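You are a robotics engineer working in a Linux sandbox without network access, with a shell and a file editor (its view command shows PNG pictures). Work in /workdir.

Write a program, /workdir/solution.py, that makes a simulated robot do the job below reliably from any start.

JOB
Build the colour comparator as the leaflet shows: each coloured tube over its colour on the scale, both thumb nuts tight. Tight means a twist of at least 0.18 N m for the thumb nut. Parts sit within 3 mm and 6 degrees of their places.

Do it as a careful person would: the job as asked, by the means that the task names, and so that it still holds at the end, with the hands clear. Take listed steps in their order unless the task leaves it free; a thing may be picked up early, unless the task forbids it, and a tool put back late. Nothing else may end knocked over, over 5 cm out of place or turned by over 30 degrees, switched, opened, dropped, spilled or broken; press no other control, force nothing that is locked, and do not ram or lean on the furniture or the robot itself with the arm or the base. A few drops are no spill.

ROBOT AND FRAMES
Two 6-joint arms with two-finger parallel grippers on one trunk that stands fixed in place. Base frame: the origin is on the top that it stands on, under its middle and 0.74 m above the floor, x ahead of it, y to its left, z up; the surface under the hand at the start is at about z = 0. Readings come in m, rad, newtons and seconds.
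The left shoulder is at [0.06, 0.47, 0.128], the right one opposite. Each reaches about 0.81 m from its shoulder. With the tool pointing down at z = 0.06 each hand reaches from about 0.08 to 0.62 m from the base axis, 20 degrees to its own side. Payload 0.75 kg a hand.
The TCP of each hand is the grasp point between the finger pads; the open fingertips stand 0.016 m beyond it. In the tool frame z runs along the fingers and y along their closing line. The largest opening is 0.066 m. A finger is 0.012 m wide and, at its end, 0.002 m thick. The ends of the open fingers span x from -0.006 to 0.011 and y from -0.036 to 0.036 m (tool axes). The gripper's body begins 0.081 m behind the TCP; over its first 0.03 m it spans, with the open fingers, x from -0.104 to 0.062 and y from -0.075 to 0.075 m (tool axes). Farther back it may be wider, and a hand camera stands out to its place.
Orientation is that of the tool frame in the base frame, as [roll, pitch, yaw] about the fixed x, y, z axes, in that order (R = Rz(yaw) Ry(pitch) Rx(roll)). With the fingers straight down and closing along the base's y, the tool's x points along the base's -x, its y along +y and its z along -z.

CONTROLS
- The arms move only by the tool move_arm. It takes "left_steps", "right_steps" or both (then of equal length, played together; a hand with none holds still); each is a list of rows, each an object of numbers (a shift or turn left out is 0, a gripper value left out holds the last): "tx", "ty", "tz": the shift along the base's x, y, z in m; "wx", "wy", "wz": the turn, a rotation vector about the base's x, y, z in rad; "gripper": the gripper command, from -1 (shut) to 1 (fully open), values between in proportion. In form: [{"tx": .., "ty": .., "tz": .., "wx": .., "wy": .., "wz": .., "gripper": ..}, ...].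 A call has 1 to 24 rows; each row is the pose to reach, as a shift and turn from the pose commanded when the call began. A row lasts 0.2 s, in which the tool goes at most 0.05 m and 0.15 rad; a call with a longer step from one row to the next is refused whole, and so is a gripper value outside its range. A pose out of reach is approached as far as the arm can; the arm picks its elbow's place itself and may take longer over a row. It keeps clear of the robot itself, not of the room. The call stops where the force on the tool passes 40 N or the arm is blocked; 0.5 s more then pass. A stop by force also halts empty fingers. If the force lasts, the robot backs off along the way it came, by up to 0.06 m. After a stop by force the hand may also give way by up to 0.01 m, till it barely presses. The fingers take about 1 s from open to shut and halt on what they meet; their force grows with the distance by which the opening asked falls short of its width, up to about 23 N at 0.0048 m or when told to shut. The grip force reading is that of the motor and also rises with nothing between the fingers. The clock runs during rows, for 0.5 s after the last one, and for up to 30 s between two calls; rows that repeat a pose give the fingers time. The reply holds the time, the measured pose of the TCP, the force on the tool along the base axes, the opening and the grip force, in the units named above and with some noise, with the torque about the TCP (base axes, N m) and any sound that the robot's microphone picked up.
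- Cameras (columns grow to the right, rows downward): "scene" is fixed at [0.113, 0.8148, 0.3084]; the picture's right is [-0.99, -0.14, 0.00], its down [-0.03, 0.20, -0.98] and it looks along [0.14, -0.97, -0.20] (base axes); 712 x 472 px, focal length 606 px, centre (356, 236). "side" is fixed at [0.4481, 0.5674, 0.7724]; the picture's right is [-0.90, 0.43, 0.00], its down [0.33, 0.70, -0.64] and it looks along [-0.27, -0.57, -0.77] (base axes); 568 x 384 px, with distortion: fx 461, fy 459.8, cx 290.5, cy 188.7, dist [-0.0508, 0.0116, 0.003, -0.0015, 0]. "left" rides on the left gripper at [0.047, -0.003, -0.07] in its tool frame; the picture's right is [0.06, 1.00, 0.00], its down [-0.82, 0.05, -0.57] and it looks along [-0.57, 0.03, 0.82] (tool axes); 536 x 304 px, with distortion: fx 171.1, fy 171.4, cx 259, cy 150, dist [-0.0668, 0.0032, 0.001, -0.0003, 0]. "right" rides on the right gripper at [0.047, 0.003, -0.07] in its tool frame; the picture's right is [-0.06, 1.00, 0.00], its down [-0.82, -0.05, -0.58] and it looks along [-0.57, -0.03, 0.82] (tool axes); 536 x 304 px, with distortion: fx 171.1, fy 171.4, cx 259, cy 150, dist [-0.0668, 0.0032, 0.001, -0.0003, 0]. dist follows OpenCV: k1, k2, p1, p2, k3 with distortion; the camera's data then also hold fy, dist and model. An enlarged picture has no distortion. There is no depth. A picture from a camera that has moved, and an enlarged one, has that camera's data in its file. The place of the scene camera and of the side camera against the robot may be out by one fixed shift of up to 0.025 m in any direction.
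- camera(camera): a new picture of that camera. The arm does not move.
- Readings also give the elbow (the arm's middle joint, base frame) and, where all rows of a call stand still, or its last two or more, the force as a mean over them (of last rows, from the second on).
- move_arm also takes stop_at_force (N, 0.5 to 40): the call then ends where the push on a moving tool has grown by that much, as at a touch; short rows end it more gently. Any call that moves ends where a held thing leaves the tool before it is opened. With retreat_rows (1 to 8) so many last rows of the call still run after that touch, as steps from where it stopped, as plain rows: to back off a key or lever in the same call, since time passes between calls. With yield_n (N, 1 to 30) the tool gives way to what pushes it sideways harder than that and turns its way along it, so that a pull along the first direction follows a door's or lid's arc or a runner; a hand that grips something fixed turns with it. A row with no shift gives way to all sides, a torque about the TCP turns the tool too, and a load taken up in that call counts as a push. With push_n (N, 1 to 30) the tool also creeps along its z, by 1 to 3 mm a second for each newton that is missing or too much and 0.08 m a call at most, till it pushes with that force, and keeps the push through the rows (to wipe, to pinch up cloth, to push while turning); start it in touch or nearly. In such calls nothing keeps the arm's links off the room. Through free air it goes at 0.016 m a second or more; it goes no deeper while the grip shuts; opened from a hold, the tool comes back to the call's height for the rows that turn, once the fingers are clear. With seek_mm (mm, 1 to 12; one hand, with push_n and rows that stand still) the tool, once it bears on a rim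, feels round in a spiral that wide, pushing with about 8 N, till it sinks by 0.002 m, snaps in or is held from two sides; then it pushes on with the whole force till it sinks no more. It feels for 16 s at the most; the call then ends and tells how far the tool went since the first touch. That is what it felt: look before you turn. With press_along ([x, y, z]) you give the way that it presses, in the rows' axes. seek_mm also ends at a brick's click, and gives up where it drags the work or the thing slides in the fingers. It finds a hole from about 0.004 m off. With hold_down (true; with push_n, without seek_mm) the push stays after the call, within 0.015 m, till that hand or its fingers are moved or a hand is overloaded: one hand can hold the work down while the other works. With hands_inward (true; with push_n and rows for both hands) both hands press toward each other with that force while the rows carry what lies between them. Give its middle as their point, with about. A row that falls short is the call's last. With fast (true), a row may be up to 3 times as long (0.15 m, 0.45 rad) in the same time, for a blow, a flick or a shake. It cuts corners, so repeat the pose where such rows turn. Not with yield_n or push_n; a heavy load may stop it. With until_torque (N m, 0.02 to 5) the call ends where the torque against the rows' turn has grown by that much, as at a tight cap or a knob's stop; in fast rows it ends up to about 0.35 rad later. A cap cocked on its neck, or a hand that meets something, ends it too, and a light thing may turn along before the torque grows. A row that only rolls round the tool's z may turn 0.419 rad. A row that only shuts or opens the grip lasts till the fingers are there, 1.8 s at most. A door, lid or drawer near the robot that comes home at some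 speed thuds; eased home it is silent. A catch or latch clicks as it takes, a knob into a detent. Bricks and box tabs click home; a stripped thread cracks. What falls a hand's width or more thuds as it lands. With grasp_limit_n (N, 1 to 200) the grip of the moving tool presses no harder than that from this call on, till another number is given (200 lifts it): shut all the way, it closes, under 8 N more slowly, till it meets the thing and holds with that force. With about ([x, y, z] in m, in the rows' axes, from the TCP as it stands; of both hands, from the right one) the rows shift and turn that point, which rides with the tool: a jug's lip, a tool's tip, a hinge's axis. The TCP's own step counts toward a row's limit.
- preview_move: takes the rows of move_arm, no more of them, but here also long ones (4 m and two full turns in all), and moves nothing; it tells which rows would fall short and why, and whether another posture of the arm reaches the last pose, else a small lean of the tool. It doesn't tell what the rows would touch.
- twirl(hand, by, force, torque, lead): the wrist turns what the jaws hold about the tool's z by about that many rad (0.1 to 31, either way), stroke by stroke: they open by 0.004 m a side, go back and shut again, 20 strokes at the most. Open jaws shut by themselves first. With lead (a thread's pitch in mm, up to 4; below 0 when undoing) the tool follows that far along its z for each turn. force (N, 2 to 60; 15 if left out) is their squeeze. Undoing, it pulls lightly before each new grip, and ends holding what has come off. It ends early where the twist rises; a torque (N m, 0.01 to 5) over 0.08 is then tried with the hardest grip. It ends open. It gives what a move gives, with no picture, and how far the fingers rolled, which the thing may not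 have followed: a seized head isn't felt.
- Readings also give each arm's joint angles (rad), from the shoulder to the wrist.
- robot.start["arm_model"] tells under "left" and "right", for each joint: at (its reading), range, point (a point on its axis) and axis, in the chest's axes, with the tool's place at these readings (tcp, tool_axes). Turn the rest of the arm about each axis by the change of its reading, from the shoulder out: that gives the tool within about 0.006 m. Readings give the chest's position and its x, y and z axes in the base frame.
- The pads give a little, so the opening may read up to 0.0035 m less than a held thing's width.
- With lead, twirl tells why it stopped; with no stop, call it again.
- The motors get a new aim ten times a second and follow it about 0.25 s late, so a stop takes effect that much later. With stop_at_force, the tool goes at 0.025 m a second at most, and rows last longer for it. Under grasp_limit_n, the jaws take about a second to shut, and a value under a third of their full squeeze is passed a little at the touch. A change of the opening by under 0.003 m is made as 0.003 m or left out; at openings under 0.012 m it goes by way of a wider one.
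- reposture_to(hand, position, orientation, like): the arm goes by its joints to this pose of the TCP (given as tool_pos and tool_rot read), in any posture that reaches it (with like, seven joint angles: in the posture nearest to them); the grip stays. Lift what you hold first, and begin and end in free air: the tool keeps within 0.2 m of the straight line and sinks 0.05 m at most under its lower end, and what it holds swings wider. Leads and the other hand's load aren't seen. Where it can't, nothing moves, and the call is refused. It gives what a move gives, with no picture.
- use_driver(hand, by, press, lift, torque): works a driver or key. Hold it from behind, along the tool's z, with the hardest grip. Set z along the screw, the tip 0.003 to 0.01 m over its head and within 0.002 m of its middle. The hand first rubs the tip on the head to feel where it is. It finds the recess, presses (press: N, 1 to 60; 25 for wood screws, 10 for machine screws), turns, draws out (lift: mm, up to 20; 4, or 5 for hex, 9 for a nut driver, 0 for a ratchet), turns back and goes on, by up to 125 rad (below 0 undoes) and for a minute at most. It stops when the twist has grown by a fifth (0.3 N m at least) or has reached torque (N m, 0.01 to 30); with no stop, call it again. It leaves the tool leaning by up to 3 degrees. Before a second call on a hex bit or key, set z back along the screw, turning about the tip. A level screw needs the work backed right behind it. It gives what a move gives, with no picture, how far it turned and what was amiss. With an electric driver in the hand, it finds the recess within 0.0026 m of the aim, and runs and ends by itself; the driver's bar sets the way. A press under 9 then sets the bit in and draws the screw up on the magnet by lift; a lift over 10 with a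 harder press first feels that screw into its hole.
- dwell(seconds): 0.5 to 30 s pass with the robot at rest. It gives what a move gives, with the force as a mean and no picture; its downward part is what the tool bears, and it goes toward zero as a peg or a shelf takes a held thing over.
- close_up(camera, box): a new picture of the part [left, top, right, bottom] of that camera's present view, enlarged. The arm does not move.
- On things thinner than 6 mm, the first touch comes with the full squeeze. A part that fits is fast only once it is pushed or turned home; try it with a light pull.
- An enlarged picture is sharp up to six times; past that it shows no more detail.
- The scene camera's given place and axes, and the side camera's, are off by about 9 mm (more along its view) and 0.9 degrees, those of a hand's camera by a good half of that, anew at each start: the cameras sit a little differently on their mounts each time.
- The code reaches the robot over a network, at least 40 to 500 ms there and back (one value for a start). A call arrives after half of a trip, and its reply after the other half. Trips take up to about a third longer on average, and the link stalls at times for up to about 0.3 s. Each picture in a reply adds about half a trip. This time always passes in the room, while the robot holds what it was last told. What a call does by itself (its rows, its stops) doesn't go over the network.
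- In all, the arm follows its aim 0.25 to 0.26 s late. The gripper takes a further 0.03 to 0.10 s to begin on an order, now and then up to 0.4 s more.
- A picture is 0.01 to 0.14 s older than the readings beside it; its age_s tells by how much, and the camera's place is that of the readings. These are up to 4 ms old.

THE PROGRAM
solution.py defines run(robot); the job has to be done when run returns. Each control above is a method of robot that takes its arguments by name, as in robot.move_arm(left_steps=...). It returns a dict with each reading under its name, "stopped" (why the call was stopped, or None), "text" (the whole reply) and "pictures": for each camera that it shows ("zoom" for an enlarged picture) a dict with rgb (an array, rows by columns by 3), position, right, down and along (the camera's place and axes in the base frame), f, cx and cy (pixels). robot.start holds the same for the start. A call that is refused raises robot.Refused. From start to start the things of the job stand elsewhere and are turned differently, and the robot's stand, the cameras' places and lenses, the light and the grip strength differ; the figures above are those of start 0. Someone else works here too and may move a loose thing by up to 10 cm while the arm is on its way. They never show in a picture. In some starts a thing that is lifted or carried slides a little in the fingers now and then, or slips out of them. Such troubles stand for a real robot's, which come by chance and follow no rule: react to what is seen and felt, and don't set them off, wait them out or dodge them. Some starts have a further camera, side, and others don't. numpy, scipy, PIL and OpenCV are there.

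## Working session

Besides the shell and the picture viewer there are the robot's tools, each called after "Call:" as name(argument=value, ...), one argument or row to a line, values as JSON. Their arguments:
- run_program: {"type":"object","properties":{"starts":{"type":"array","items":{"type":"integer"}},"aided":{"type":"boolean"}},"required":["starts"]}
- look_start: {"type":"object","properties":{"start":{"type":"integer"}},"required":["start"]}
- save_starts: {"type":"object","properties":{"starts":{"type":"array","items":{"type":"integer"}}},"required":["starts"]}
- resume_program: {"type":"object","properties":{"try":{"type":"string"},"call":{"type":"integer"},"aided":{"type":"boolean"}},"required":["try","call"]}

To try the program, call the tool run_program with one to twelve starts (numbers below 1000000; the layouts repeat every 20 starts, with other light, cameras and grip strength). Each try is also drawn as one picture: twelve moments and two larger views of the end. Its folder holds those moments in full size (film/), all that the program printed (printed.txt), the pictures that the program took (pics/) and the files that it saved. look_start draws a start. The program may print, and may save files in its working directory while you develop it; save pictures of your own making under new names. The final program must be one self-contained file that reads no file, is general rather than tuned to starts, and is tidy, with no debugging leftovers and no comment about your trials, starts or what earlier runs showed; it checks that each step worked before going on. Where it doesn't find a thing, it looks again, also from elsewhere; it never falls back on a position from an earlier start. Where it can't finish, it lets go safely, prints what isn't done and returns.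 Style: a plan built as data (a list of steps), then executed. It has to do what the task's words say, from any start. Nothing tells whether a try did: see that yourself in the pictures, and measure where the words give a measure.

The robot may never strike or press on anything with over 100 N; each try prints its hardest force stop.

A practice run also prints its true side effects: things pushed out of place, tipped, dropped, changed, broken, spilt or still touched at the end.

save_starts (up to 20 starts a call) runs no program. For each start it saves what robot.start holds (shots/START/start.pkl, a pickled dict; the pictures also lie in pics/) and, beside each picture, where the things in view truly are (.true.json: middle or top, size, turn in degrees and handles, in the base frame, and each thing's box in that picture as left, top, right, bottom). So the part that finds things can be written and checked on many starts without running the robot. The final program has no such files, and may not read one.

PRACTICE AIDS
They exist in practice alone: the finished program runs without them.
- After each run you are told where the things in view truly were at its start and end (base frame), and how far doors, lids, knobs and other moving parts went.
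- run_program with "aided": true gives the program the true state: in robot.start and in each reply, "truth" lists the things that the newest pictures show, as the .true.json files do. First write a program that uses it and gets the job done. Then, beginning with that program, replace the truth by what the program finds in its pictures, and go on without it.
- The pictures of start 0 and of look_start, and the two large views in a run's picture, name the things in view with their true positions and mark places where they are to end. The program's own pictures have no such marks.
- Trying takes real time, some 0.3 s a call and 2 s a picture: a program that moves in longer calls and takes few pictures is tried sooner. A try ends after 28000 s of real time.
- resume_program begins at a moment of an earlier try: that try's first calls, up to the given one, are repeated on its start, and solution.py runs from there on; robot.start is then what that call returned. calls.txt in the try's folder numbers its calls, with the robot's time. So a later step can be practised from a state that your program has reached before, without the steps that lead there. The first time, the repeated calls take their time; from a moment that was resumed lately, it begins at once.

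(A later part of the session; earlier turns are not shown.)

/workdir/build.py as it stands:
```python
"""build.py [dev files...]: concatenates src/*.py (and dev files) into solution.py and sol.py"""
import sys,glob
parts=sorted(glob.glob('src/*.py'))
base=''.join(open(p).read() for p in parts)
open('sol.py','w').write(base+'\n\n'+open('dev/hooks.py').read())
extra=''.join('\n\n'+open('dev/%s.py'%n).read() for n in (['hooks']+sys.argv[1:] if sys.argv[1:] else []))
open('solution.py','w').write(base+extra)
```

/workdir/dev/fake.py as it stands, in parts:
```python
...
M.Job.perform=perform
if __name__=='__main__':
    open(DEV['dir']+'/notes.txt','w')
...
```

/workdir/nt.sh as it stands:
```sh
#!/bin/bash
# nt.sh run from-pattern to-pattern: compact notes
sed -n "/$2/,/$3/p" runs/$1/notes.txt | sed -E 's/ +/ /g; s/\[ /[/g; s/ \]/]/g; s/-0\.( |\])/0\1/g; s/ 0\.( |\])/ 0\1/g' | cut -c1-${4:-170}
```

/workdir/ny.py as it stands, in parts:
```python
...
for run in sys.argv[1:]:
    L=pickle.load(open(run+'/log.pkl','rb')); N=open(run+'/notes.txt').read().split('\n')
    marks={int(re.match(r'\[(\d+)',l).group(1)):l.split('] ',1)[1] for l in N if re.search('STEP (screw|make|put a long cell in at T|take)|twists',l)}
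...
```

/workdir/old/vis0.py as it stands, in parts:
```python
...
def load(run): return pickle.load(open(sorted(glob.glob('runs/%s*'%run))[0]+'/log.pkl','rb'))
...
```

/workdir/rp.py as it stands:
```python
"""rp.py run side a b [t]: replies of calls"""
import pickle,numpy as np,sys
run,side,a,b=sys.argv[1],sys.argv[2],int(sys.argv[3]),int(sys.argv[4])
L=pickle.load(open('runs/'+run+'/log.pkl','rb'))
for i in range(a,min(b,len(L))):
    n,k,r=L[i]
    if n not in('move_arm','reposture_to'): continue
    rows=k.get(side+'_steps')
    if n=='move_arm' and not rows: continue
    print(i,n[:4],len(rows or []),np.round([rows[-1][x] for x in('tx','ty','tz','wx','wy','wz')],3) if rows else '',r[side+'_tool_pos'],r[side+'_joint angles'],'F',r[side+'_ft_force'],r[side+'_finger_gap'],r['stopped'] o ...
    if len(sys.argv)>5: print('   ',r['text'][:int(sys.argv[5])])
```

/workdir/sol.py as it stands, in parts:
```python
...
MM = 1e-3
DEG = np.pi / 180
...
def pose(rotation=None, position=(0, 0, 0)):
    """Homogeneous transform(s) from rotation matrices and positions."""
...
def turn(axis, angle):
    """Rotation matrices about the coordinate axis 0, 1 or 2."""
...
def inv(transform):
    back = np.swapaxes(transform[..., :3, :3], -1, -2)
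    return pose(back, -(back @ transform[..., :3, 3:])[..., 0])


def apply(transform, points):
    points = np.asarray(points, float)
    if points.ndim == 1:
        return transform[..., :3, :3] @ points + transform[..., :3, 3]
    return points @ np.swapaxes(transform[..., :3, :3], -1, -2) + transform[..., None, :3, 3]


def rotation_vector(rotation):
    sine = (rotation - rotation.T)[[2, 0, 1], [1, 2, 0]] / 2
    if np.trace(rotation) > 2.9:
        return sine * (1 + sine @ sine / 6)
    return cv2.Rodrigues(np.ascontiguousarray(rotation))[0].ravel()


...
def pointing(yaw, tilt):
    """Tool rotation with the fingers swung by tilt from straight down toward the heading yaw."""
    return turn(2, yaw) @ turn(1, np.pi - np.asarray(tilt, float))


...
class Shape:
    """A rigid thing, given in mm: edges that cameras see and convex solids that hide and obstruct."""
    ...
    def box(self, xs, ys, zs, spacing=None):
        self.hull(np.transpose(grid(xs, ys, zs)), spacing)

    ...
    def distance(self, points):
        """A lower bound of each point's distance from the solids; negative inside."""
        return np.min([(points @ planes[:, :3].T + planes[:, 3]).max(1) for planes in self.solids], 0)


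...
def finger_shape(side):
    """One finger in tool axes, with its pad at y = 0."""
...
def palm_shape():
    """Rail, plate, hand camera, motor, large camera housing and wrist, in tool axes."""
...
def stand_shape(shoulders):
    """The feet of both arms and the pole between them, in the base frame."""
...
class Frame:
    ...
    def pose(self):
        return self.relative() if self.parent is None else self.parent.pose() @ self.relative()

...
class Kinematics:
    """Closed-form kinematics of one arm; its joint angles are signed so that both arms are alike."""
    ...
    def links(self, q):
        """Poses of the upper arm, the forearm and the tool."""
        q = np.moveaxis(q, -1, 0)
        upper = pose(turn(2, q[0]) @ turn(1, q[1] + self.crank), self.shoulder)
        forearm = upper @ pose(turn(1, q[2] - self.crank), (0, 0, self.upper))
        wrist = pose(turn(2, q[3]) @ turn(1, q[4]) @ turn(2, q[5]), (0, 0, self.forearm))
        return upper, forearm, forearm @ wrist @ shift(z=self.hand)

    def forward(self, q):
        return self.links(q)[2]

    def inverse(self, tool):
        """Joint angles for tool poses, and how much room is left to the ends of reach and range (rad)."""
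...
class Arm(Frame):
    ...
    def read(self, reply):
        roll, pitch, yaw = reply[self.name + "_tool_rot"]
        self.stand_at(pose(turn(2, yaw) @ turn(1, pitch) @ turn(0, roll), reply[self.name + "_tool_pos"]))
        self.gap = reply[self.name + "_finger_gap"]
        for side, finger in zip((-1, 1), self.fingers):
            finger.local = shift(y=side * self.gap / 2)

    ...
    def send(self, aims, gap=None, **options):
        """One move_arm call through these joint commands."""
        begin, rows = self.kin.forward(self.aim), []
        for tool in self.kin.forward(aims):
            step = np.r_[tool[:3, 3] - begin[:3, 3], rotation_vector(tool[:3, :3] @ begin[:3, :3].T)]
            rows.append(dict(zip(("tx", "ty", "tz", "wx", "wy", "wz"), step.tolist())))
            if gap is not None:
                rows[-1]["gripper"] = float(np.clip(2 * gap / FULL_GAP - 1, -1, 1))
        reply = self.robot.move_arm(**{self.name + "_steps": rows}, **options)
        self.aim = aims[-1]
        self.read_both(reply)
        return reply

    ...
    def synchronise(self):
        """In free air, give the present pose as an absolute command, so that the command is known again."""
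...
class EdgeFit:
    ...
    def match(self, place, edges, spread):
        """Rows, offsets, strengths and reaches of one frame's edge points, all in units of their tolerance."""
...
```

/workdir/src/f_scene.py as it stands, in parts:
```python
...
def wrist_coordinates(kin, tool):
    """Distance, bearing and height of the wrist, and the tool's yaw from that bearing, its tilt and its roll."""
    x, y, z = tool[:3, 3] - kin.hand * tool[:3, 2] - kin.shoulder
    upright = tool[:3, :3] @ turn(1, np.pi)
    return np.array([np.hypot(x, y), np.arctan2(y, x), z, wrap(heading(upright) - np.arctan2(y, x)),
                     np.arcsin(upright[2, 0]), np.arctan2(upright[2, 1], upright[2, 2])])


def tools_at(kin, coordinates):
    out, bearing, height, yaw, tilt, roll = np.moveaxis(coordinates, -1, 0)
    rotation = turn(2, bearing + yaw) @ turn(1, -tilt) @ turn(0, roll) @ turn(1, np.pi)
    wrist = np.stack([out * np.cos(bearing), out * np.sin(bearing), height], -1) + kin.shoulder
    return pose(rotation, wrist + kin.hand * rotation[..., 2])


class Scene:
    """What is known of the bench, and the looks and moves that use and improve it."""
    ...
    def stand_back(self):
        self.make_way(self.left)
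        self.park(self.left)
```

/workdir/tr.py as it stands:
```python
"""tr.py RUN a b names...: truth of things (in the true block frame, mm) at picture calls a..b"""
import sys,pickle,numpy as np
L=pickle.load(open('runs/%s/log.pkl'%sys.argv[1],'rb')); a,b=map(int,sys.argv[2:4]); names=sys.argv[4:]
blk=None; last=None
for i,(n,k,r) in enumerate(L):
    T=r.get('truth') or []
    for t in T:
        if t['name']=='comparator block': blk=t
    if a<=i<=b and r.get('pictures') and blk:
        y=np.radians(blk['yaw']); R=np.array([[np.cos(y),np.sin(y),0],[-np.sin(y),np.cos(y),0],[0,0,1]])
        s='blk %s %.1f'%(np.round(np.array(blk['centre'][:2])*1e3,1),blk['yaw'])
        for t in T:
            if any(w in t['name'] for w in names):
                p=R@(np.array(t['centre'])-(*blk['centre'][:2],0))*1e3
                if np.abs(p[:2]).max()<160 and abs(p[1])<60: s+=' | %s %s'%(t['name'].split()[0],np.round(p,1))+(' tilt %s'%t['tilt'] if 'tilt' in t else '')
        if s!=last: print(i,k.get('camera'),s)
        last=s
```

```bash
cd /workdir && ./nt.sh 021_start44 'STEP put the yellow' 'STEP put the green' 150 | head -64; python3 tr.py 021_start44 225 360 yellow orange
```

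```text
[231] STEP put the yellow tube over its colour
[231] == yellow_tube left strain 2.1 tilt 0 at [2. 0 70.]
[237] fit 77 0.1s tube rack 0.97/0.97/153 d[0.1 0 -0.5 -0.1 0 0] | yellow tube 0.82/0.74/294 d[-0.1 0.1 0 0.2 0.1 0]
[241] fit 78 0.1s tube rack 0.97/0.96/152 d[-0.1 0.4 0 -0.1 0 0.] | yellow tube 0.87/0.78/284 d[0. -0.3 0.2 0 0. 0]
[242] grasp err [-0.26 0.55 0.67 0.02 0.01 -0.04]
[247] fit 79 0.0s yellow tube 0.94/0.90/227 d[-0.1 -0.3 -0.5 -0.4 0 0]
[247] in hand [0.29 0.11 -0.71 0.34 0.04 0] gap 14.5
[247] short 0 strain 2.4
[248] own view 0.7451711926584561
[251] fit 80 0.0s comparator block 0.79/0.64/257 d[-0.8 0.2 0.1 -0.1 0.1 -0.1]
[251] fit 81 0.0s yellow tube 0.93/0.90/228 d[-0.1 0.1 0.3 0 0 0]
[256] fit 82 0.0s comparator block 0.79/0.63/231 d[0 0.2 -0.1 0 0. 0]
[256] fit 83 0.0s yellow tube 0.96/0.92/228 d[0 0.1 0.1 0.1 0 0]
[256] miss (0, 0, 38, 0) [-0.34 0.49 -2.08] lean 0.1 sd 0.23
[260] fit 84 0.0s comparator block 0.78/0.59/227 d[-0.3 -0.3 0 0 0 0]
[260] fit 85 0.0s yellow tube 0.95/0.91/192 d[-0.3 0.1 0 0.1 0.2 0]
[260] miss (0, 0, 25, 0) [0.72 0.51 7.16] lean 0.3 sd 0.3
[260] miss (0, 0, 38, 0) [0.72 0.51 -5.84] lean 0.3 sd 0.3
[261] JAM
[269] fit 86 0.0s comparator block 0.79/0.61/228 d[0.4 0.3 0.2 0 0 0]
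[269] fit 87 0.1s comparator block 0.65/0.60/750 d[-1. 0.2 2.6 0.1 0.3 -0.2]
[269] fit 88 0.0s yellow tube 0.96/0.93/228 d[0. 0.1 -0.1 0.1 0 0]
[269] fit 89 0.0s yellow tube 0.86/0.83/162 d[0.6 0 -0.4 -0.1 0.2 0]
[277] fit 90 0.0s comparator block 0.78/0.60/228 d[0.1 0.2 -0.2 0 0. 0]
[277] fit 91 0.1s comparator block 0.65/0.60/750 d[-0.1 -0.3 0 0 -0.1 0]
[277] fit 92 0.0s yellow tube 0.96/0.93/226 d[-0.2 0.1 0.3 0.1 -0.1 0]
[277] fit 93 0.0s yellow tube 0.65/0.47/157 d[0.2 -0.2 -0.2 -0.1 0.1 0]
[277] miss (0, 0, 38, 0) [0.5 0.51 -0.17] lean 0.1 sd 0.17
[284] fit 94 0.0s comparator block 0.81/0.69/217 d[0.2 -0.1 0.6 -0.1 0 -0.1]
[284] fit 95 0.1s comparator block 0.62/0.54/763 d[0.4 0.1 -0.2 0 -0.1 0]
[284] fit 96 0.0s yellow tube 0.94/0.92/191 d[-0.2 0.1 0.1 0.1 0.1 0]
[284] fit 97 0.0s yellow tube 0.77/0.75/120 d[0.4 0 -0.3 0 0 0]
[284] miss (0, 0, 25, 0) [0.68 0.37 5.8] lean 0.5 sd 0.21
[284] miss (0, 0, 38, 0) [0.68 0.37 -7.2] lean 0.5 sd 0.21
[285] JAM
[293] fit 98 0.0s comparator block 0.78/0.59/228 d[-0.2 -0.1 -0.7 0 0.1 0]
[293] fit 99 0.1s comparator block 0.65/0.59/756 d[0.1 -0.1 -0.2 0 -0.1 0]
[293] fit 100 0.0s yellow tube 0.96/0.93/226 d[-0.2 0.1 0.2 0.1 0 0]
[293] fit 101 0.1s yellow tube 0.74/0.56/156 d[0.3 -0.1 -0.2 -0.1 0.1 0]
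[293] miss (0, 0, 38, 0) [1.01 0.42 -0.72] lean 0.3 sd 0.17
[300] fit 102 0.0s comparator block 0.81/0.70/218 d[0 0.3 0.1 0 0 0]
[300] fit 103 0.1s comparator block 0.63/0.43/769 d[-0.2 -0.2 0 0 -0.1 0]
[300] fit 104 0.0s yellow tube 0.95/0.93/186 d[-0.2 0.1 0.1 0.1 0.1 0]
[300] fit 105 0.0s yellow tube 0.72/0.71/118 d[0.1 -0.1 -0.3 0 0 0]
[300] miss (0, 0, 25, 0) [0.82 0.3 5.66] lean 0.3 sd 0.21
[300] miss (0, 0, 38, 0) [0.82 0.3 -7.34] lean 0.3 sd 0.21
[301] JAM
[309] fit 106 0.0s comparator block 0.76/0.64/233 d[0.1 -0.2 -0.1 0 0 0.]
[309] fit 107 0.1s comparator block 0.62/0.55/578 d[1.9 2.1 1.4 0.5 -0.2 -0.1]
[309] fit 108 0.0s yellow tube 0.96/0.94/227 d[0.1 0.1 0.2 0.1 -0.1 0]
[309] fit 109 0.0s yellow tube 0.72/0.60/115 d[0.2 0.2 -1. 0 0.1 0]
[317] fit 110 0.0s comparator block 0.83/0.71/222 d[0.2 0.2 -0.3 0 0 0.]
[317] fit 111 0.1s comparator block 0.60/0.56/572 d[0 0 -0.1 0 0. 0]
[317] fit 112 0.0s yellow tube 0.95/0.93/227 d[-0.1 0.1 0.3 0.1 -0.1 0]
[317] fit 113 0.0s yellow tube 0.68/0.54/118 d[-0.2 0 -0.4 0 0 0.]
[317] miss (0, 0, 38, 0) [0.33 1.13 1.55] lean 0.1 sd 0.16
[324] fit 114 0.0s comparator block 0.76/0.58/221 d[-0.1 -0.2 0 0. 0 -0.1]
[324] fit 115 0.1s comparator block 0.57/0.56/540 d[-0.1 0.1 -0.3 0.2 -0.1 0]
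[324] fit 116 0.0s yellow tube 0.95/0.93/193 d[-0.2 0 0.2 0.1 0.1 0]
[324] fit 117 0.0s yellow tube 0.71/0.68/79 d[0. 0.1 -0.3 0 0 0]
[324] miss (0, 0, 25, 0) [1.31 -0.19 6.63] lean 0.3 sd 0.18
[324] miss (0, 0, 38, 0) [1.31 -0.19 -6.37] lean 0.3 sd 0.18
[325] JAM
[333] fit 118 0.0s comparator block 0.77/0.65/231 d[-0.2 0.3 -0.2 0 0. 0]
229 left blk [ 222. -105.] -81.0 | orange [-84.5  -2.8  57. ] tilt 0
249 left blk [ 222. -105.] -81.0 | orange [-84.5  -2.8  57. ] tilt 0 | yellow [-60.   -1.6 135. ] tilt 0
251 left blk [ 222. -105.] -81.0 | orange [-84.5  -2.8  57. ] tilt 0 | yellow [-59.   -1.8 135. ] tilt 0
254 left blk [ 222. -105.] -81.0 | orange [-84.5  -2.8  57. ] tilt 0 | yellow [-60.   -1.6  94. ] tilt 0
258 left blk [ 222. -105.] -81.0 | orange [-84.5  -2.8  57. ] tilt 0 | yellow [-59.   -1.8  90. ] tilt 0
264 left blk [ 222. -105.] -81.0 | orange [-84.5  -2.8  57. ] tilt 0 | yellow [-59.   -1.8  95. ] tilt 0
272 left blk [ 222. -105.] -81.0 | orange [-84.5  -2.8  57. ] tilt 0 | yellow [-59.   -1.8  96. ] tilt 0
275 right blk [ 222. -105.] -81.0 | orange [-84.5  -2.8  57. ] tilt 0 | yellow [-59.   -1.8  97. ] tilt 0
279 left blk [ 222. -105.] -81.0 | orange [-84.5  -2.8  57. ] tilt 0 | yellow [-60.   -1.6  89. ] tilt 1
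281 left blk [ 222. -105.] -81.0 | orange [-84.5  -2.8  57. ] tilt 0 | yellow [-59.   -1.8  89. ] tilt 1
288 left blk [ 222. -105.] -81.0 | orange [-84.5  -2.8  57. ] tilt 0 | yellow [-59.   -1.8  96. ] tilt 0
295 left blk [ 222. -105.] -81.0 | orange [-84.5  -2.8  57. ] tilt 0 | yellow [-59.   -1.8  89. ] tilt 0
304 left blk [ 222. -105.] -81.0 | orange [-84.5  -2.8  57. ] tilt 0 | yellow [-58.   -1.9  99. ] tilt 0
312 left blk [ 222. -105.] -81.0 | orange [-84.5  -2.8  57. ] tilt 0 | yellow [-59.8  -0.6  98. ] tilt 0
315 right blk [ 222. -105.] -81.0 | orange [-84.5  -2.8  57. ] tilt 0 | yellow [-59.8  -0.6  99. ] tilt 0
319 left blk [ 222. -105.] -81.0 | orange [-84.5  -2.8  57. ] tilt 0 | yellow [-59.   -1.8  90. ] tilt 1
328 left blk [ 222. -105.] -81.0 | orange [-84.5  -2.8  57. ] tilt 0 | yellow [-60.   -1.6  98. ] tilt 0
335 left blk [ 222. -105.] -81.0 | orange [-84.5  -2.8  57. ] tilt 0 | yellow [-59.   -1.8  88. ] tilt 0
347 left blk [ 222. -105.] -81.0 | orange [-84.5  -2.8  57. ] tilt 0 | yellow [-59.2  -2.8  57. ] tilt 0
```

```bash
cd /workdir && ./nt.sh 021_start50 '^.6[0-9][0-9]. STEP set a thumb' 'grasp err' 220 | grep -v ' fit '; python3 rp.py 021_start50 right 612 624 0 | grep -E '^6'; python3 - <<'EOF'
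import pickle
L=pickle.load(open('/workdir/runs/021_start50/log.pkl','rb'))
for i in (617,623,629,635,641,647): print(i,L[i][2]['text'].split('\n')[-1][:400], [l for l in L[i][2]['text'].split('\n') if 'reach' in l])
EOF
```

```text
[613] STEP set a thumb nut on the right stud
[613] == thumb_nut right strain 2.7 tilt 30 at [-2.27 0 21.86]
[616] , approached as far as the arm can: row 16 (row 16: the arm would meet the robot's body; short by 0.019 m and 0.0 rad)
right joints allow a turn about
[617] TROUBLE the right arm did not get through: out of reach
[619] == thumb_nut right strain 2.7 tilt 30 at [-2.27 0 21.86]
[622] , approached as far as the arm can: row 15 (row 15: the arm would meet the robot's body; short by 0.006 m and 0.052 rad)
right joints allow a turn abo
[623] TROUBLE the right arm did not get through: out of reach
[625] == thumb_nut right strain 8.1 tilt 30 at [-2.27 0 21.86]
[628] , approached as far as the arm can: row 17 (row 17: the arm would meet the robot's body; short by 0.014 m and 0.035 rad)
right joints allow a turn abo
[629] TROUBLE the right arm did not get through: out of reach
[631] == thumb_nut right strain 8.4 tilt 30 at [-2.27 0 21.86]
[634] , approached as far as the arm can: row 19 (row 19: the arm would meet the robot's body; short by 0.007 m and 0.052 rad)
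right joints allow a turn abo
[635] TROUBLE the right arm did not get through: out of reach
[637] == thumb_nut right strain 13.5 tilt 45 at [-4.24 0 21.18]
[640] , approached as far as the arm can: row 20 (row 20: the arm would meet the robot's body; short by 0.023 m and 0.0 rad)
right joints allow a turn about
[641] TROUBLE the right arm did not get through: out of reach
[643] == thumb_nut right strain 14.2 tilt 30 at [-2.27 0 21.86]
[646] , approached as far as the arm can: row 19 (row 19: the arm would meet the robot's body; short by 0.02 m and 0.0 rad)
right joints allow a turn about 
[647] TROUBLE the right arm did not get through: out of reach
[649] == thumb_nut right strain 18.7 tilt 45 at [-4.24 0 21.18]
[659] grasp err [-0.75 -0.35 0.48 0.1 -0.08 -0.19]
614 move 2 [0. 0. 0. 0. 0. 0.] [0.3061, -0.0453, 0.1448] [1.018, 0.469, 0.0, 1.183, 0.068, 1.475, -2.274] F [2.2, 2.5, 1.7] 0.0455 
615 move 24 [-0.065 -0.12   0.029  0.331  0.296 -2.89 ] [0.242, -0.1615, 0.1755] [1.121, -0.141, 0.0, 1.934, -0.164, 1.114, 0.822] F [3.9, 6.1, -0.1] 0.0455 
616 move 19 [-0.094 -0.209 -0.131 -0.227 -0.133 -1.722] [0.1486, -0.3721, 0.1026] [1.178, -0.367, 0.0, 2.464, -0.223, 1.487, 2.581] F [-0.2, 0.9, 4.1] 0.0455 
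617 repo 0  [0.1485, -0.3721, 0.1022] [1.178, -0.365, 0.0, 2.464, -0.223, 1.485, 2.581] F [-1.0, 0.5, -1.3] 0.0455 
618 repo 0  [0.1486, -0.3721, 0.1022] [1.178, -0.365, 0.0, 2.464, -0.223, 1.485, 2.581] F [-0.3, -0.2, -0.4] 0.0455 
619 repo 0  [0.1486, -0.372, 0.1022] [1.178, -0.365, 0.0, 2.464, -0.223, 1.485, 2.581] F [0.7, -0.5, -0.3] 0.0455 
620 move 2 [0. 0. 0. 0. 0. 0.] [0.1486, -0.3719, 0.1023] [1.178, -0.365, 0.0, 2.464, -0.223, 1.485, 2.581] F [-0.1, -0.8, -1.4] 0.0455 
621 move 24 [ 0.119  0.124 -0.025  0.123 -0.104  2.387] [0.2674, -0.2457, 0.0779] [0.682, -0.288, 0.0, 2.517, 0.506, 0.466, -0.754] F [-0.7, -1.0, 1.7] 0.0455 
622 move 17 [-0.108 -0.119 -0.02   0.058 -0.094  1.78 ] [0.1637, -0.3524, 0.06] [0.333, -0.223, 0.0, 2.546, 0.419, 1.258, -2.639] F [0.4, 1.1, 1.1] 0.0451 
623 repo 0  [0.1636, -0.3524, 0.06] [0.333, -0.223, 0.0, 2.546, 0.419, 1.258, -2.639] F [1.0, 1.9, 1.7] 0.0455 
617 chest axes: [[1.0, 0.0, 0.0], [0.0, 1.0, 0.0], [0.0, 0.0, 1.0]] []
623 chest axes: [[1.0, 0.0, 0.0], [0.0, 1.0, 0.0], [0.0, 0.0, 1.0]] []
629 chest axes: [[1.0, 0.0, 0.0], [0.0, 1.0, 0.0], [0.0, 0.0, 1.0]] []
635 chest axes: [[1.0, 0.0, 0.0], [0.0, 1.0, 0.0], [0.0, 0.0, 1.0]] []
641 chest axes: [[1.0, 0.0, 0.0], [0.0, 1.0, 0.0], [0.0, 0.0, 1.0]] []
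647 chest axes: [[1.0, 0.0, 0.0], [0.0, 1.0, 0.0], [0.0, 0.0, 1.0]] []
```

```bash
cd /workdir && export OMP_NUM_THREADS=1 && python3 - <<'EOF'
from sol import *
L=pickle.load(open('runs/021_start50/log.pkl','rb'))
kin=Kinematics(L[0][2]['arm_model']['right'],np.round(L[0][2]['chest position'],3))
print(kin.shoulder,kin.upper,kin.forearm,kin.hand,kin.limits.T)
boxes=(((-20, 22), 75, (-100, -75)), ((-32, 34), 40, (-105, -97)), ((20, 64), 12, (-104, -76)),((-35, 16), 25, (-138, -95)), ((-112, -35), 25, (-145, -103)), ((-35, 35), 35, (-225, -138)))
for i in (616,622,628,634,640,646,652,655,659,661):
    r=L[i][2]; a,b,c=r['right_tool_rot']; T=pose(turn(2,c)@turn(1,b)@turn(0,a),r['right_tool_pos']); q=kin.inverse(T)[0]
    out=[]
    for xs,h,zs in boxes:
        s=Shape(); s.box(xs,(-h,h),zs,6); P=(apply(T,s.skin)-kin.shoulder*(1,1,0))/MM; d=np.hypot(*P[:,:2].T); k=d.argmin(); out.append('%3.0f@%3.0f'%(d[k],P[k,2]))
    w=(T[:3,3]-kin.hand*T[:3,2]-kin.shoulder*(1,1,0))/MM
    up=kin.links(q)[0]; P=apply(inv(up)@T,palm_shape().skin)/MM; P=P[(P[:,2]>0)&(P[:,2]<300)]
    print(i,L[i][0][:4],q,out,'wrist %.0f@%.0f'%(np.hypot(*w[:2]),w[2]),'upper %.0f'%np.hypot(*P[:,:2].T).min(), 'tcp',(T[:3,3]/MM).round())
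print(L[616][2]['text'][-900:])
EOF
grep -l preview old/* *.py 2>/dev/null
```

```text
[ 0.06 -0.47  0.13] 0.3058872014321619 0.3000002333332426 0.19971865210840972 [[-3.05 -1.82  0.03 -3.05 -1.83 -3.05]
 [ 3.05  1.22  3.11  3.05  2.2   3.05]]
616 move [ 1.18 -0.37  2.46 -0.22  1.49  2.58] ['101@183', '119@206', '163@161', '127@204', ' 96@247', '137@243'] wrist 207@279 upper 109 tcp [ 149. -372.  103.]
622 move [ 0.33 -0.22  2.55  0.42  1.26 -2.64] ['101@131', '128@157', '172@113', '139@158', '118@206', '143@194'] wrist 211@229 upper 108 tcp [ 164. -352.   60.]
628 move [ 1.08 -0.25  2.47 -0.17  1.39  2.73] ['124@156', '134@179', '177@134', '138@178', ' 91@221', '152@216'] wrist 223@252 upper 95 tcp [ 152. -369.   76.]
634 move [ 0.43 -0.18  2.51  0.35  1.29 -2.75] ['115@129', '135@156', '180@112', '142@156', '106@204', '152@192'] wrist 222@228 upper 105 tcp [ 159. -353.   58.]
640 move [ 1.43 -0.1   2.45 -0.37  1.48  2.68] ['115@149', '142@171', '176@119', '150@171', '124@230', '166@203'] wrist 242@222 upper 113 tcp [ 149. -357.   77.]
646 move [ 0.41 -0.28  2.47  0.29  1.44 -2.8 ] ['117@159', '131@186', '176@143', '136@187', ' 91@234', '149@223'] wrist 220@259 upper 98 tcp [ 157. -365.   90.]
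652 move [ 1.02  0.05  2.37 -0.11  1.49  2.94] ['165@129', '172@151', '198@ 97', '171@150', '123@210', '199@182'] wrist 272@199 upper 100 tcp [ 150. -367.   56.]Traceback (most recent call last):
  File "<stdin>", line 7, in <module>
KeyError: 'right_tool_rot'
```

```bash
cd /workdir && cat > dev/probe.py <<'EOF'
def run(robot):
    S=Scene(robot); rng=np.random.default_rng(1); out=[]
    for a in S.arms: a.synchronise()
    S.stand_back(); arm=S.right; kin=arm.kin
    start=wrist_coordinates(kin,kin.forward(arm.aim)); begin=kin.forward(arm.aim)
    while len(out)<520:
        if len(out)<400:
            r,b=rng.uniform(0.09,0.2),rng.uniform(-0.3,1.5); p=kin.shoulder*(1,1,0)+(r*np.cos(b),r*np.sin(b),rng.uniform(0.02,0.15))
        else:
            r,b=rng.uniform(0.05,0.17),rng.uniform(-1.5,1.2); p=np.array((r*np.cos(b),r*np.sin(b),rng.uniform(0.02,0.2)))
        T=pose(pointing(rng.uniform(-np.pi,np.pi),rng.uniform(0,50)*DEG),p)
        if kin.inverse(T)[1]<0.1: continue
        last=wrist_coordinates(kin,T); via=last+(0.13 if len(out)<400 else 0,0 if len(out)<400 else -0.35,0.03,0,0,0)
        C=np.vstack([np.linspace(start,via,7)[1:],np.linspace(via,last,19)[1:]]); tools=tools_at(kin,C)
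        if kin.inverse(tools)[1].min()<0.03: continue
        rows=[dict(zip(("tx","ty","tz","wx","wy","wz"),np.r_[t[:3,3]-begin[:3,3],rotation_vector(t[:3,:3]@begin[:3,:3].T)].tolist())) for t in tools]
        try: r=robot.preview_move(right_steps=rows)
        except robot.Refused as e: print('refused',e); r={'text':'refused'}
        out.append((tools,r['text']))
        if len(out)<4: print({k:v for k,v in r.items()})
    pickle.dump((out,kin.shoulder),open('probe.pkl','wb'))
EOF
python3 build.py probe
```

```text
(no output)
```

Call:
run_program(
  starts=[50],
  aided=true,
)

```text
start 50: the program ran to its end; ended at 127 s after 524 calls; force stops 0; side effects: none; picture: runs/022_start50/film.png
truly, at the start (base frame, m): comparator block middle [0.218, 0.058, 0.057], turned 132.0 degrees; red standard tube middle [0.347, 0.357, 0.04], turned -90.0 degrees; orange standard tube middle [0.287, 0.407, 0.04], turned -90.0 degrees; yellow standard tube middle [0.407, 0.358, 0.04], turned -90.0 degrees; green standard tube middle [0.288, 0.307, 0.04], turned -90.0 degrees; teal standard tube middle [0.348, 0.307, 0.04], turned -90.0 degrees; blue standard tube middle [0.287, 0.357, 0.04], turned -90.0 degrees; purple standard tube middle [0.347, 0.407, 0.04], turned -90.0 degrees; long sample cell middle [0.407, 0.408, 0.064], turned -90.0 degrees; long sample cell middle [0.408, 0.308, 0.064], turned -90.0 degrees; milky screen middle [0.325, -0.196, 0.029], turned 164.0 degrees; top bar middle [0.339, -0.15, 0.018], turned 164.0 degrees; thumb nut middle [0.158, -0.37, 0.008], turned -41.0 degrees; thumb nut middle [0.325, -0.28, 0.008], turned -66.0 degrees; tube block middle [0.347, 0.357, 0.014], turned -90.0 degrees; sample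 bottle middle [0.698, -0.43, 0.068], turned -105.0 degrees
truly, at the end (base frame, m): comparator block middle [0.218, 0.058, 0.057], turned 132.0 degrees; red standard tube middle [0.347, 0.357, 0.04], turned -90.0 degrees; orange standard tube middle [0.287, 0.407, 0.04], turned -90.0 degrees; yellow standard tube middle [0.407, 0.358, 0.04], turned -90.0 degrees; green standard tube middle [0.288, 0.307, 0.04], turned -90.0 degrees; teal standard tube middle [0.348, 0.307, 0.04], turned -90.0 degrees; blue standard tube middle [0.287, 0.357, 0.04], turned -90.0 degrees; purple standard tube middle [0.347, 0.407, 0.04], turned -90.0 degrees; long sample cell middle [0.407, 0.408, 0.064], turned -90.0 degrees; long sample cell middle [0.408, 0.308, 0.064], turned -90.0 degrees; milky screen middle [0.325, -0.196, 0.029], turned 164.0 degrees; top bar middle [0.339, -0.15, 0.018], turned 164.0 degrees; thumb nut middle [0.158, -0.37, 0.008], turned -41.0 degrees; thumb nut middle [0.325, -0.28, 0.008], turned -66.0 degrees; tube block middle [0.347, 0.357, 0.014], turned -90.0 degrees; parts rest middle [0.333, -0.171, 0.01], turned 164.0 degrees
4.0, 'tilt': 0, 'foot_top_z': [0.0, 0.02]}], 'pictures': {}}
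{'stopped': None, 'text': 'every row is in reach', 'every row is in reach': '', 'truth': [{'name': 'comparator block', 'centre': [0.218, 0.058, 0.057], 'size': [0.3, 0.076, 0.114], 'yaw': 132.0, 'tilt': 0, 'foot_top_z': [0.0, 0.115]}, {'name': 'red standard tube', 'centre': [0.347, 0.357, 0.04], 'size': [0.016, 0.016, 0.07], 'yaw': -90.0, 'tilt': 0, 'foot_top_z': [0.005, 0.075]}, {'name': 'orange standard tube', 'centre': [0.287, 0.407, 0.04], 'size': [0.016, 0.016, 0.07], 'yaw': -90.0, 'tilt': 0, 'foot_top_z': [0.005, 0.075]}, {'name': 'yellow standard tube', 'centre': [0.407, 0.358, 0.04], 'size': [0.016, 0.016, 0.07], 'yaw': -90.0, 'tilt': 0, 'foot_top_z': [0.005, 0.075]}, {'name': 'green standard tube', 'centre': [0.288, 0.307, 0.04], 'size': [0.016, 0.016, 0.07], 'yaw': -90.0, 'tilt': 0, 'foot_top_z': [0.005, 0.075]}, {'name': 'teal standard tube', 'centre': [0.348, 0.307, 0.04], 'size': [0.016, 0.016, 0.07], 'yaw': -90.0, 'tilt': 0, 'foot_top_z': [0.005, 0.075]}, {'name': 'blue standard tube', 'centre': [0.287, 0.357, 0.04], 'size': [0.016, 0.016, 0.07], 'yaw': -90.0, 'tilt': 0, 'foot_top_z': [0.005, 0.075]}, {'name': 'purple standard tube', 'centre': [0.347, 0.407, 0.04], 'size': [0.016, 0.016, 0.07], 'yaw': -90.0, 'tilt': 0, 'foot_top_z': [0.005, 0.075]}, {'name': 'long sample cell', 'centre': [0.407, 0.408, 0.064], 'size': [0.016, 0.016, 0.118], 'yaw': -90.0, 'tilt': 0, 'foot_top_z': [0.005, 0.123]}, {'name': 'long sample cell', 'centre': [0.408, 0.308, 0.064], 'size': [0.016, 0.016, 0.118], 'yaw': -90.0, 'tilt': 0, 'foot_top_z': [0.005, 0.123]}, {'name': 'milky screen', 'centre': [0.325, -0.196, 0.029], 'size': [0.23, 0.003, 0.05], 'yaw': 164.0, 'tilt': 0, 'foot_top_z': [0.004, 0.054]}, {'name': 'top bar', 'centre': [0.339, -0.15, 0.018], 'size': [0.294, 0.03,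 0.008], 'yaw': 164.0, 'tilt': 0, 'foot_top_z': [0.014, 0.022]}, {'name': 'thumb nut', 'centre': [0.158, -0.37, 0.008], 'size': [0.026, 0.026, 0.015], 'yaw': -41.0, 'tilt': 0, 'foot_top_z': [0.0, 0.015]}, {'name': 'thumb nut', 'centre': [0.325, -0.28, 0.008], 'size': [0.026, 0.026, 0.015], 'yaw': -66.0, 'tilt': 0, 'foot_top_z': [0.0, 0.015]}, {'name': 'tube block', 'centre': [0.347, 0.357, 0.014], 'size': [0.15, 0.164, 0.027], 'yaw': -90.0, 'tilt': 0, 'foot_top_z': [0.0, 0.027]}, {'name': 'parts rest', 'centre': [0.333, -0.171, 0.01], 'size': [0.2, 0.085, 0.02], 'yaw': 164.0, 'tilt': 0, 'foot_top_z': [0.0, 0.02]}], 'pictures': {}}
```

```bash
cd /workdir && export OMP_NUM_THREADS=1 && python3 - <<'EOF'
import pickle,re,collections
out,sh=pickle.load(open('runs/022_start50/probe.pkl','rb'))
print(sum('every row' in t for _,t in out[:400]),sum('every row' in t for _,t in out[400:]))
n=0
for T,t in out:
    if 'every' not in t and n<4: print(t[:520]); print(); n+=1
print(collections.Counter(re.sub(r'[\d.]+','#',t.split('\n')[0])[:110] for _,t in out).most_common(8))
EOF
```

```text
212 77
right hand would fall short: row 22, 23, 24 (row 22: the arm would meet the robot's body; short by 0.009 m and 0.0 rad; no clear posture reaches the last pose from here; it does with the tool turned by [-0.471, 0.157, 0.14] rad about the base axes)

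right hand would fall short: row 23, 24 (row 23: the arm would meet the robot's body; short by 0.009 m and 0.0 rad; no clear posture reaches the last pose from here)

right hand would fall short: row 23, 24 (row 23: the arm would meet the robot's body; short by 0.007 m and 0.0 rad; no clear posture reaches the last pose from here)

right hand would fall short: row 24 (row 24: the arm would meet the robot's body; short by 0.008 m and 0.0 rad; no clear posture reaches the last pose from here; it does with the tool turned by [-0.157, 0.175, 0.122] rad about the base axes)

[('every row is in reach', 289), ('right hand would fall short: row #, #, #, #, #, #, #, #, #, #, #, #, #, #, #, #, #, #, # (row #: joint # at it', 36), ("right hand would fall short: row #, #, #, # (row #: the arm would meet the robot's body; short by # m and # ra", 30), ("right hand would fall short: row #, # (row #: the arm would meet the robot's body; short by # m and # rad; no ", 26), ("right hand would fall short: row # (row #: the arm would meet the robot's body; short by # m and # rad; no cle", 26), ("right hand would fall short: row #, #, # (row #: the arm would meet the robot's body; short by # m and # rad; ", 25), ("right hand would fall short: row #, #, #, #, #, #, # (row #: the arm would meet the robot's body; short by # m", 18), ("right hand would fall short: row #, #, #, #, #, # (row #: the arm would meet the robot's body; short by # m an", 18)]
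```

```bash
cd /workdir && export OMP_NUM_THREADS=1 && cat > /tmp/pf.py <<'EOF'
import sys; sys.path.insert(0,'/workdir')
from sol import *
import re
from scipy.optimize import least_squares
out,sh=pickle.load(open('runs/022_start50/probe.pkl','rb'))
st=pickle.load(open('shots/10/start.pkl','rb')); kin=Kinematics(st['arm_model']['right'],np.round(st['chest position'],3))
def data(out):
    ok,bad=[],[]
    for T,t in out:
        if 'every' in t: ok+=list(T[-4:]); continue
        if "robot's body" not in t: continue
        k=int(re.search(r'row (\d+)',t).group(1))-1; ok+=[T[k-2],T[k-1]]; bad.append(T[k])
    return np.array(ok),np.array(bad)
def seg(P,a,b):
    d=b-a; s=np.clip(((P-a)*d).sum(-1)/(d*d).sum(-1),0,1); return np.linalg.norm(P-a-s[...,None]*d,axis=-1)
if __name__=='__main__':
  ok,bad=data(out[:400]); print(len(ok),len(bad))
  palm=palm_shape().skin; fing=np.vstack([finger_shape(s).skin+(0,s*0.033,0) for s in(-1,1)])
  for name,T in(('ok',ok),('bad',bad)):
    q=kin.inverse(T)[0]; el=kin.links(q)[1][:,:3,3]
    P=apply(T,np.vstack([palm,fing]))
    d1=seg(P,sh*(1,1,0),sh).min(1); d2=seg(P,sh,el[:,None]).min(1)
    print(name,np.percentile(d1,(0,5,25,50,75,95,100))/MM,np.percentile(d2,(0,5,25,50,75,95,100))/MM)
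    globals()[name+'f']=np.c_[d1,d2]/MM
  im=np.full((700,700,3),255,np.uint8)
  for F,c in((okf,(0,160,0)),(badf,(0,0,255))):
    for x,y in F: cv2.circle(im,(int((x-40)*4),int(700-(y-40)*4)),2,c,-1)
  for v in range(40,220,20): cv2.putText(im,str(v),((v-40)*4,695),0,.4,(0,0,0)); cv2.putText(im,str(v),(0,700-(v-40)*4),0,.4,(0,0,0))
  cv2.imwrite('v/a.png',im)
EOF
python3 /tmp/pf.py
```

```text
1174 163
ok [ 40.25  71.    94.83 109.15 126.67 156.66 189.37] [ 40.15  68.72  91.65 106.16 120.45 143.41 161.29]
bad [ 33.19  51.3   81.13  90.75  97.88 108.76 116.25] [ 33.11  49.36  78.21  88.22  96.22 107.4  113.07]
```

View /workdir/v/a.png

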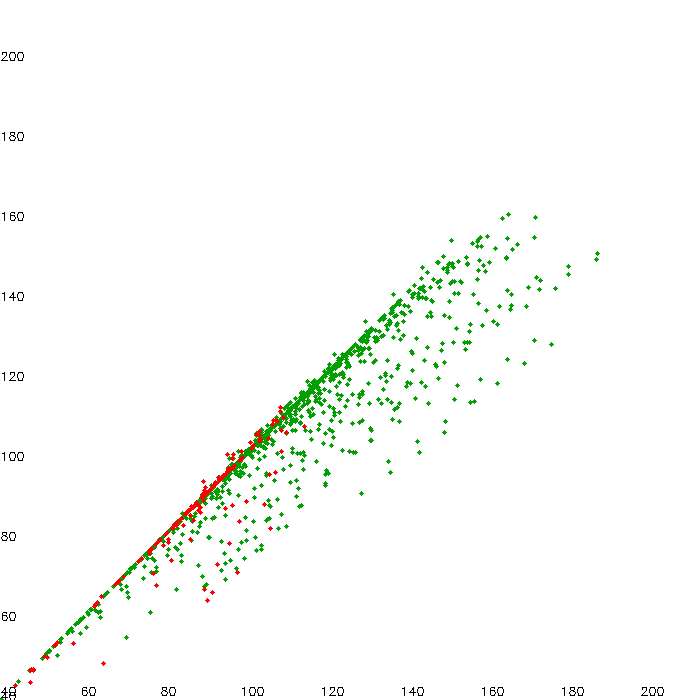

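```bash
cd /workdir && export OMP_NUM_THREADS=1 && cat > /tmp/pf2.py <<'EOF'
import sys; sys.path.insert(0,'/tmp')
from pf import *
from scipy.optimize import minimize
ok,bad=data(out[:400]); T=np.concatenate([ok,bad]); y=np.r_[np.ones(len(ok)),-np.ones(len(bad))]; w=np.where(y>0,1,3)
rng=np.random.default_rng(0)
def f(p,T=T):
    C=p[1:].reshape(-1,4); P=apply(T,C[:,:3]*MM)
    return (seg(P,sh*(1,1,0),np.r_[sh[:2],p[0]*MM])/MM-C[:,3]).min(1)
for K in (1,2,3,4):
    best=None
    for t in range(12):
        p=np.r_[130,np.c_[rng.uniform(-80,40,K),rng.uniform(-50,50,K),rng.uniform(-150,0,K),rng.uniform(80,130,K)].ravel()]
        r=least_squares(lambda p:np.sqrt(w*np.logaddexp(0,-y*f(p)/2)),p,max_nfev=80)
        if best is None or r.cost<best.cost: best=r
    v=f(best.x); print(K,'%.0f'%best.cost,best.x[0].round(),best.x[1:].reshape(-1,4).round().tolist(),'false ok',(v[y<0]>0).sum(),'max %.0f'%v[y<0].max(),'false bad',(v[y>0]<0).sum())
ok,bad=data(out[400:]); print(len(ok),len(bad))
palm=palm_shape().skin; S=stand_shape([sh,sh*(1,-1,1)]); fing=np.vstack([finger_shape(s).skin+(0,s*0.033,0) for s in(-1,1)])
for n,X in(('ok',ok),('bad',bad)): print(n,np.percentile([min(S.distance(apply(t,palm)).min()-6*MM,S.distance(apply(t,fing)).min())/MM for t in X],(0,5,25,50,75,95,100)))
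EOF
python3 /tmp/pf2.py
```

```text
1 430 32.0 [[-3.0, 1.0, -57.0, 184.0]] false ok 42 max 19 false bad 132
2 328 38.0 [[-3.0, 25.0, -51.0, 162.0], [-2.0, -33.0, -39.0, 148.0]] false ok 36 max 24 false bad 116
3 305 39.0 [[-1.0, -42.0, -74.0, 152.0], [-3.0, 25.0, -51.0, 162.0], [-4.0, -37.0, -21.0, 134.0]] false ok 32 max 25 false bad 107
4 257 40.0 [[-2.0, -32.0, -49.0, 151.0], [-3.0, 22.0, -71.0, 169.0], [-31.0, -80.0, 36.0, 64.0], [-11.0, 55.0, -7.0, 114.0]] false ok 33 max 20 false bad 98
360 26
ok [-29.18 -12.43   9.35  29.42  46.75  77.87 134.74]
bad [-29.08 -28.58 -23.72 -15.9   -8.85  -0.13   2.33]
```

```bash
cd /workdir && ./nt.sh 021_start44 'STEP set a thumb nut on the right' 'in hand' 170; python3 - <<'EOF'
import pickle
L=pickle.load(open('/workdir/runs/021_start44/log.pkl','rb'))
last=None
for i in range(745,800):
    n,k,r=L[i]
    s=[(t['centre'],t['tilt']) for t in r.get('truth') or [] if t['name']=='thumb nut' and t['centre'][2]<0.1] if r.get('pictures') else last
    if s!=last: print(i,s)
    last=s
EOF
python3 rp.py 021_start44 right 757 763 0 | grep -E '^7'
```

```text
[746] STEP set a thumb nut on the right stud
[746] == thumb_nut right strain 1.8 tilt 0 at [2. 0 19.5]
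[751] fit 249 0.0s thumb nut 0.91/0.89/164 d[-0.9 -0.5 -1. 0 0.1 -0.2]
[754] fit 250 0.0s thumb nut 0.85/0.85/164 d[0.3 0.4 -0.1 0 0 0.1]
[755] grasp err [-1.28 0.17 1.39 -0.03 0.34 0.2]
[759] fit 251 0.0s thumb nut 0.98/0.97/110 d[0. -0.1 0.1 0.1 -0.1 0]
[759] in hand [0.34 -0.11 -2.24 -0.1 -0.58 0] gap 24.8
745 [([0.16, -0.342, 0.008], 0)]
758 [([0.162, -0.339, 0.035], 1)]
768 [([0.026, -0.277, 0.008], 0)]
757 move 7 [ 0.005  0.006  0.032  0.02  -0.013  0.003] [0.1628, -0.3384, 0.0439] [0.88, -0.415, 0.0, 2.642, 0.028, 0.935, 0.122] F [1.3, 0.5, -5.4] 0.0248 
760 move 10 [ 0.078  0.103  0.104 -0.011  0.012  0.171] [0.17, -0.3304, 0.1484] [0.874, -0.579, 0.0, 2.365, 0.026, 1.363, 0.099] F [0.3, 0.6, -0.3] 0.0 stopped in row 5 (right hand): the held thing left the tool; the commanded pose is now the measured one
761 repo 0  [0.17, -0.3304, 0.1484] [0.874, -0.579, 0.0, 2.365, 0.026, 1.363, 0.099] F [0.1, 0.3, -0.8] 0.0 
762 repo 0  [0.17, -0.3304, 0.1484] [0.874, -0.579, 0.0, 2.365, 0.026, 1.363, 0.099] F [0.9, -0.9, -0.3] 0.0 
```

```bash
cd /workdir && export OMP_NUM_THREADS=1 && cat > sl.py <<'EOF'
"""sl.py runs: slip-outs"""
import sys,pickle,re,os,numpy as np
for run in sys.argv[1:]:
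    if not os.path.exists(run+'/log.pkl'): continue
    L=pickle.load(open(run+'/log.pkl','rb')); N=open(run+'/notes.txt').read().split('\n') if os.path.exists(run+'/notes.txt') else []
    picks=[(int(re.match(r'\[(\d+)',l).group(1)),l.split()[2]) for l in N if '] == ' in l]
    for i,(n,k,r) in enumerate(L):
        if 'left the tool' in (r.get('stopped') or ''):
            h='left' if 'left hand' in r['stopped'] else 'right'
            j=i-1
            while not(L[j][0]=='move_arm' and any(x.get('gripper')==-1 for x in L[j][1].get(h+'_steps',[]))): j-=1
            p=[b for a,b in picks if a<=i]
            print(run[5:],i,'pick#%d'%len(p),p[-1:],'grasp at',L[j][2][h+'_tool_pos'],'t %.1f'%(r['t']-L[j][2]['t']),'lost at',np.round(np.subtract(r[h+'_tool_pos'],L[j][2][h+'_tool_pos']),3),r['stopped'][:17],'sound',[l for l in r['text'].split('\n') if 'sound' in l or 'thud' in l])
EOF
python3 sl.py runs/0*; ls runs | tr '\n' ' '; grep -h 'in hand' runs/019*/notes.txt runs/02*/notes.txt | sed 's/.*in hand//' | awk '{gsub(/[\[\]]/,""); if ($1^2+$3^2>9 || $5^2>6) print}' | head -20
```

```text
002_start1 003_start9 004_start9 005_start4 006_start4 007_start4 008_start1 008_start16 009_start9 010_start9 011_start9 012_start9 013_start9 014_start9 015_start9 016_start9 017_start9 018_start20 018_start21 018_start22 018_start23 018_start24 018_start25 018_start26 018_start27 018_start28 018_start29 019_start40 019_start41 019_start42 019_start43 020_start44 020_start45 020_start47 020_start48 020_start49 020_start50 021_start40 021_start41 021_start44 021_start45 021_start48 021_start50 022_start50  -2.61 -0.02 -2.36  0.02 -0.33 -0.   gap 24.099999999999998
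 -0.01 -0.04 -1.34 -0.1  -3.77  0.06 gap 14.8
 -4.33 -0.03 -3.8  -0.07 -0.51  0.04 gap 14.4Traceback (most recent call last):
  File "/workdir/sl.py", line 8, in <module>
    if 'left the tool' in (r.get('stopped') or ''):
                           ^^^^^
AttributeError: 'str' object has no attribute 'get'
```

```bash
cd /workdir && export OMP_NUM_THREADS=1 && sed -i "s/if 'left the tool' in (r.get/if isinstance(r,dict) and 'left the tool' in (r.get/" sl.py && python3 sl.py runs/01[0-9]* runs/02*; grep -c 'in hand' runs/01[6-9]*/notes.txt runs/02*/notes.txt | awk -F: '{s+=$2} END{print s}'
```

```text
012_start9 438 pick#10 ['nut'] grasp at [0.1123, -0.1906, 0.0189] t 2.4 lost at [0.002 0.001 0.025] stopped in row 6  sound []
013_start9 212 pick#4 ['nut'] grasp at [0.1106, -0.1894, 0.0198] t 2.2 lost at [-0.     0.001  0.026] stopped in row 6  sound []
019_start41 83 pick#1 ['screen'] grasp at [0.3644, -0.3324, 0.0557] t 2.4 lost at [-0.001  0.001  0.028] stopped in row 7  sound []
021_start41 746 pick#11 ['thumb_nut'] grasp at [0.2296, 0.0702, 0.123] t 4.1 lost at [-0.002  0.003 -0.001] stopped in row 9  sound []
021_start44 760 pick#11 ['thumb_nut'] grasp at [0.1607, -0.3416, 0.0164] t 5.8 lost at [0.009 0.011 0.132] stopped in row 5  sound []
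175
```

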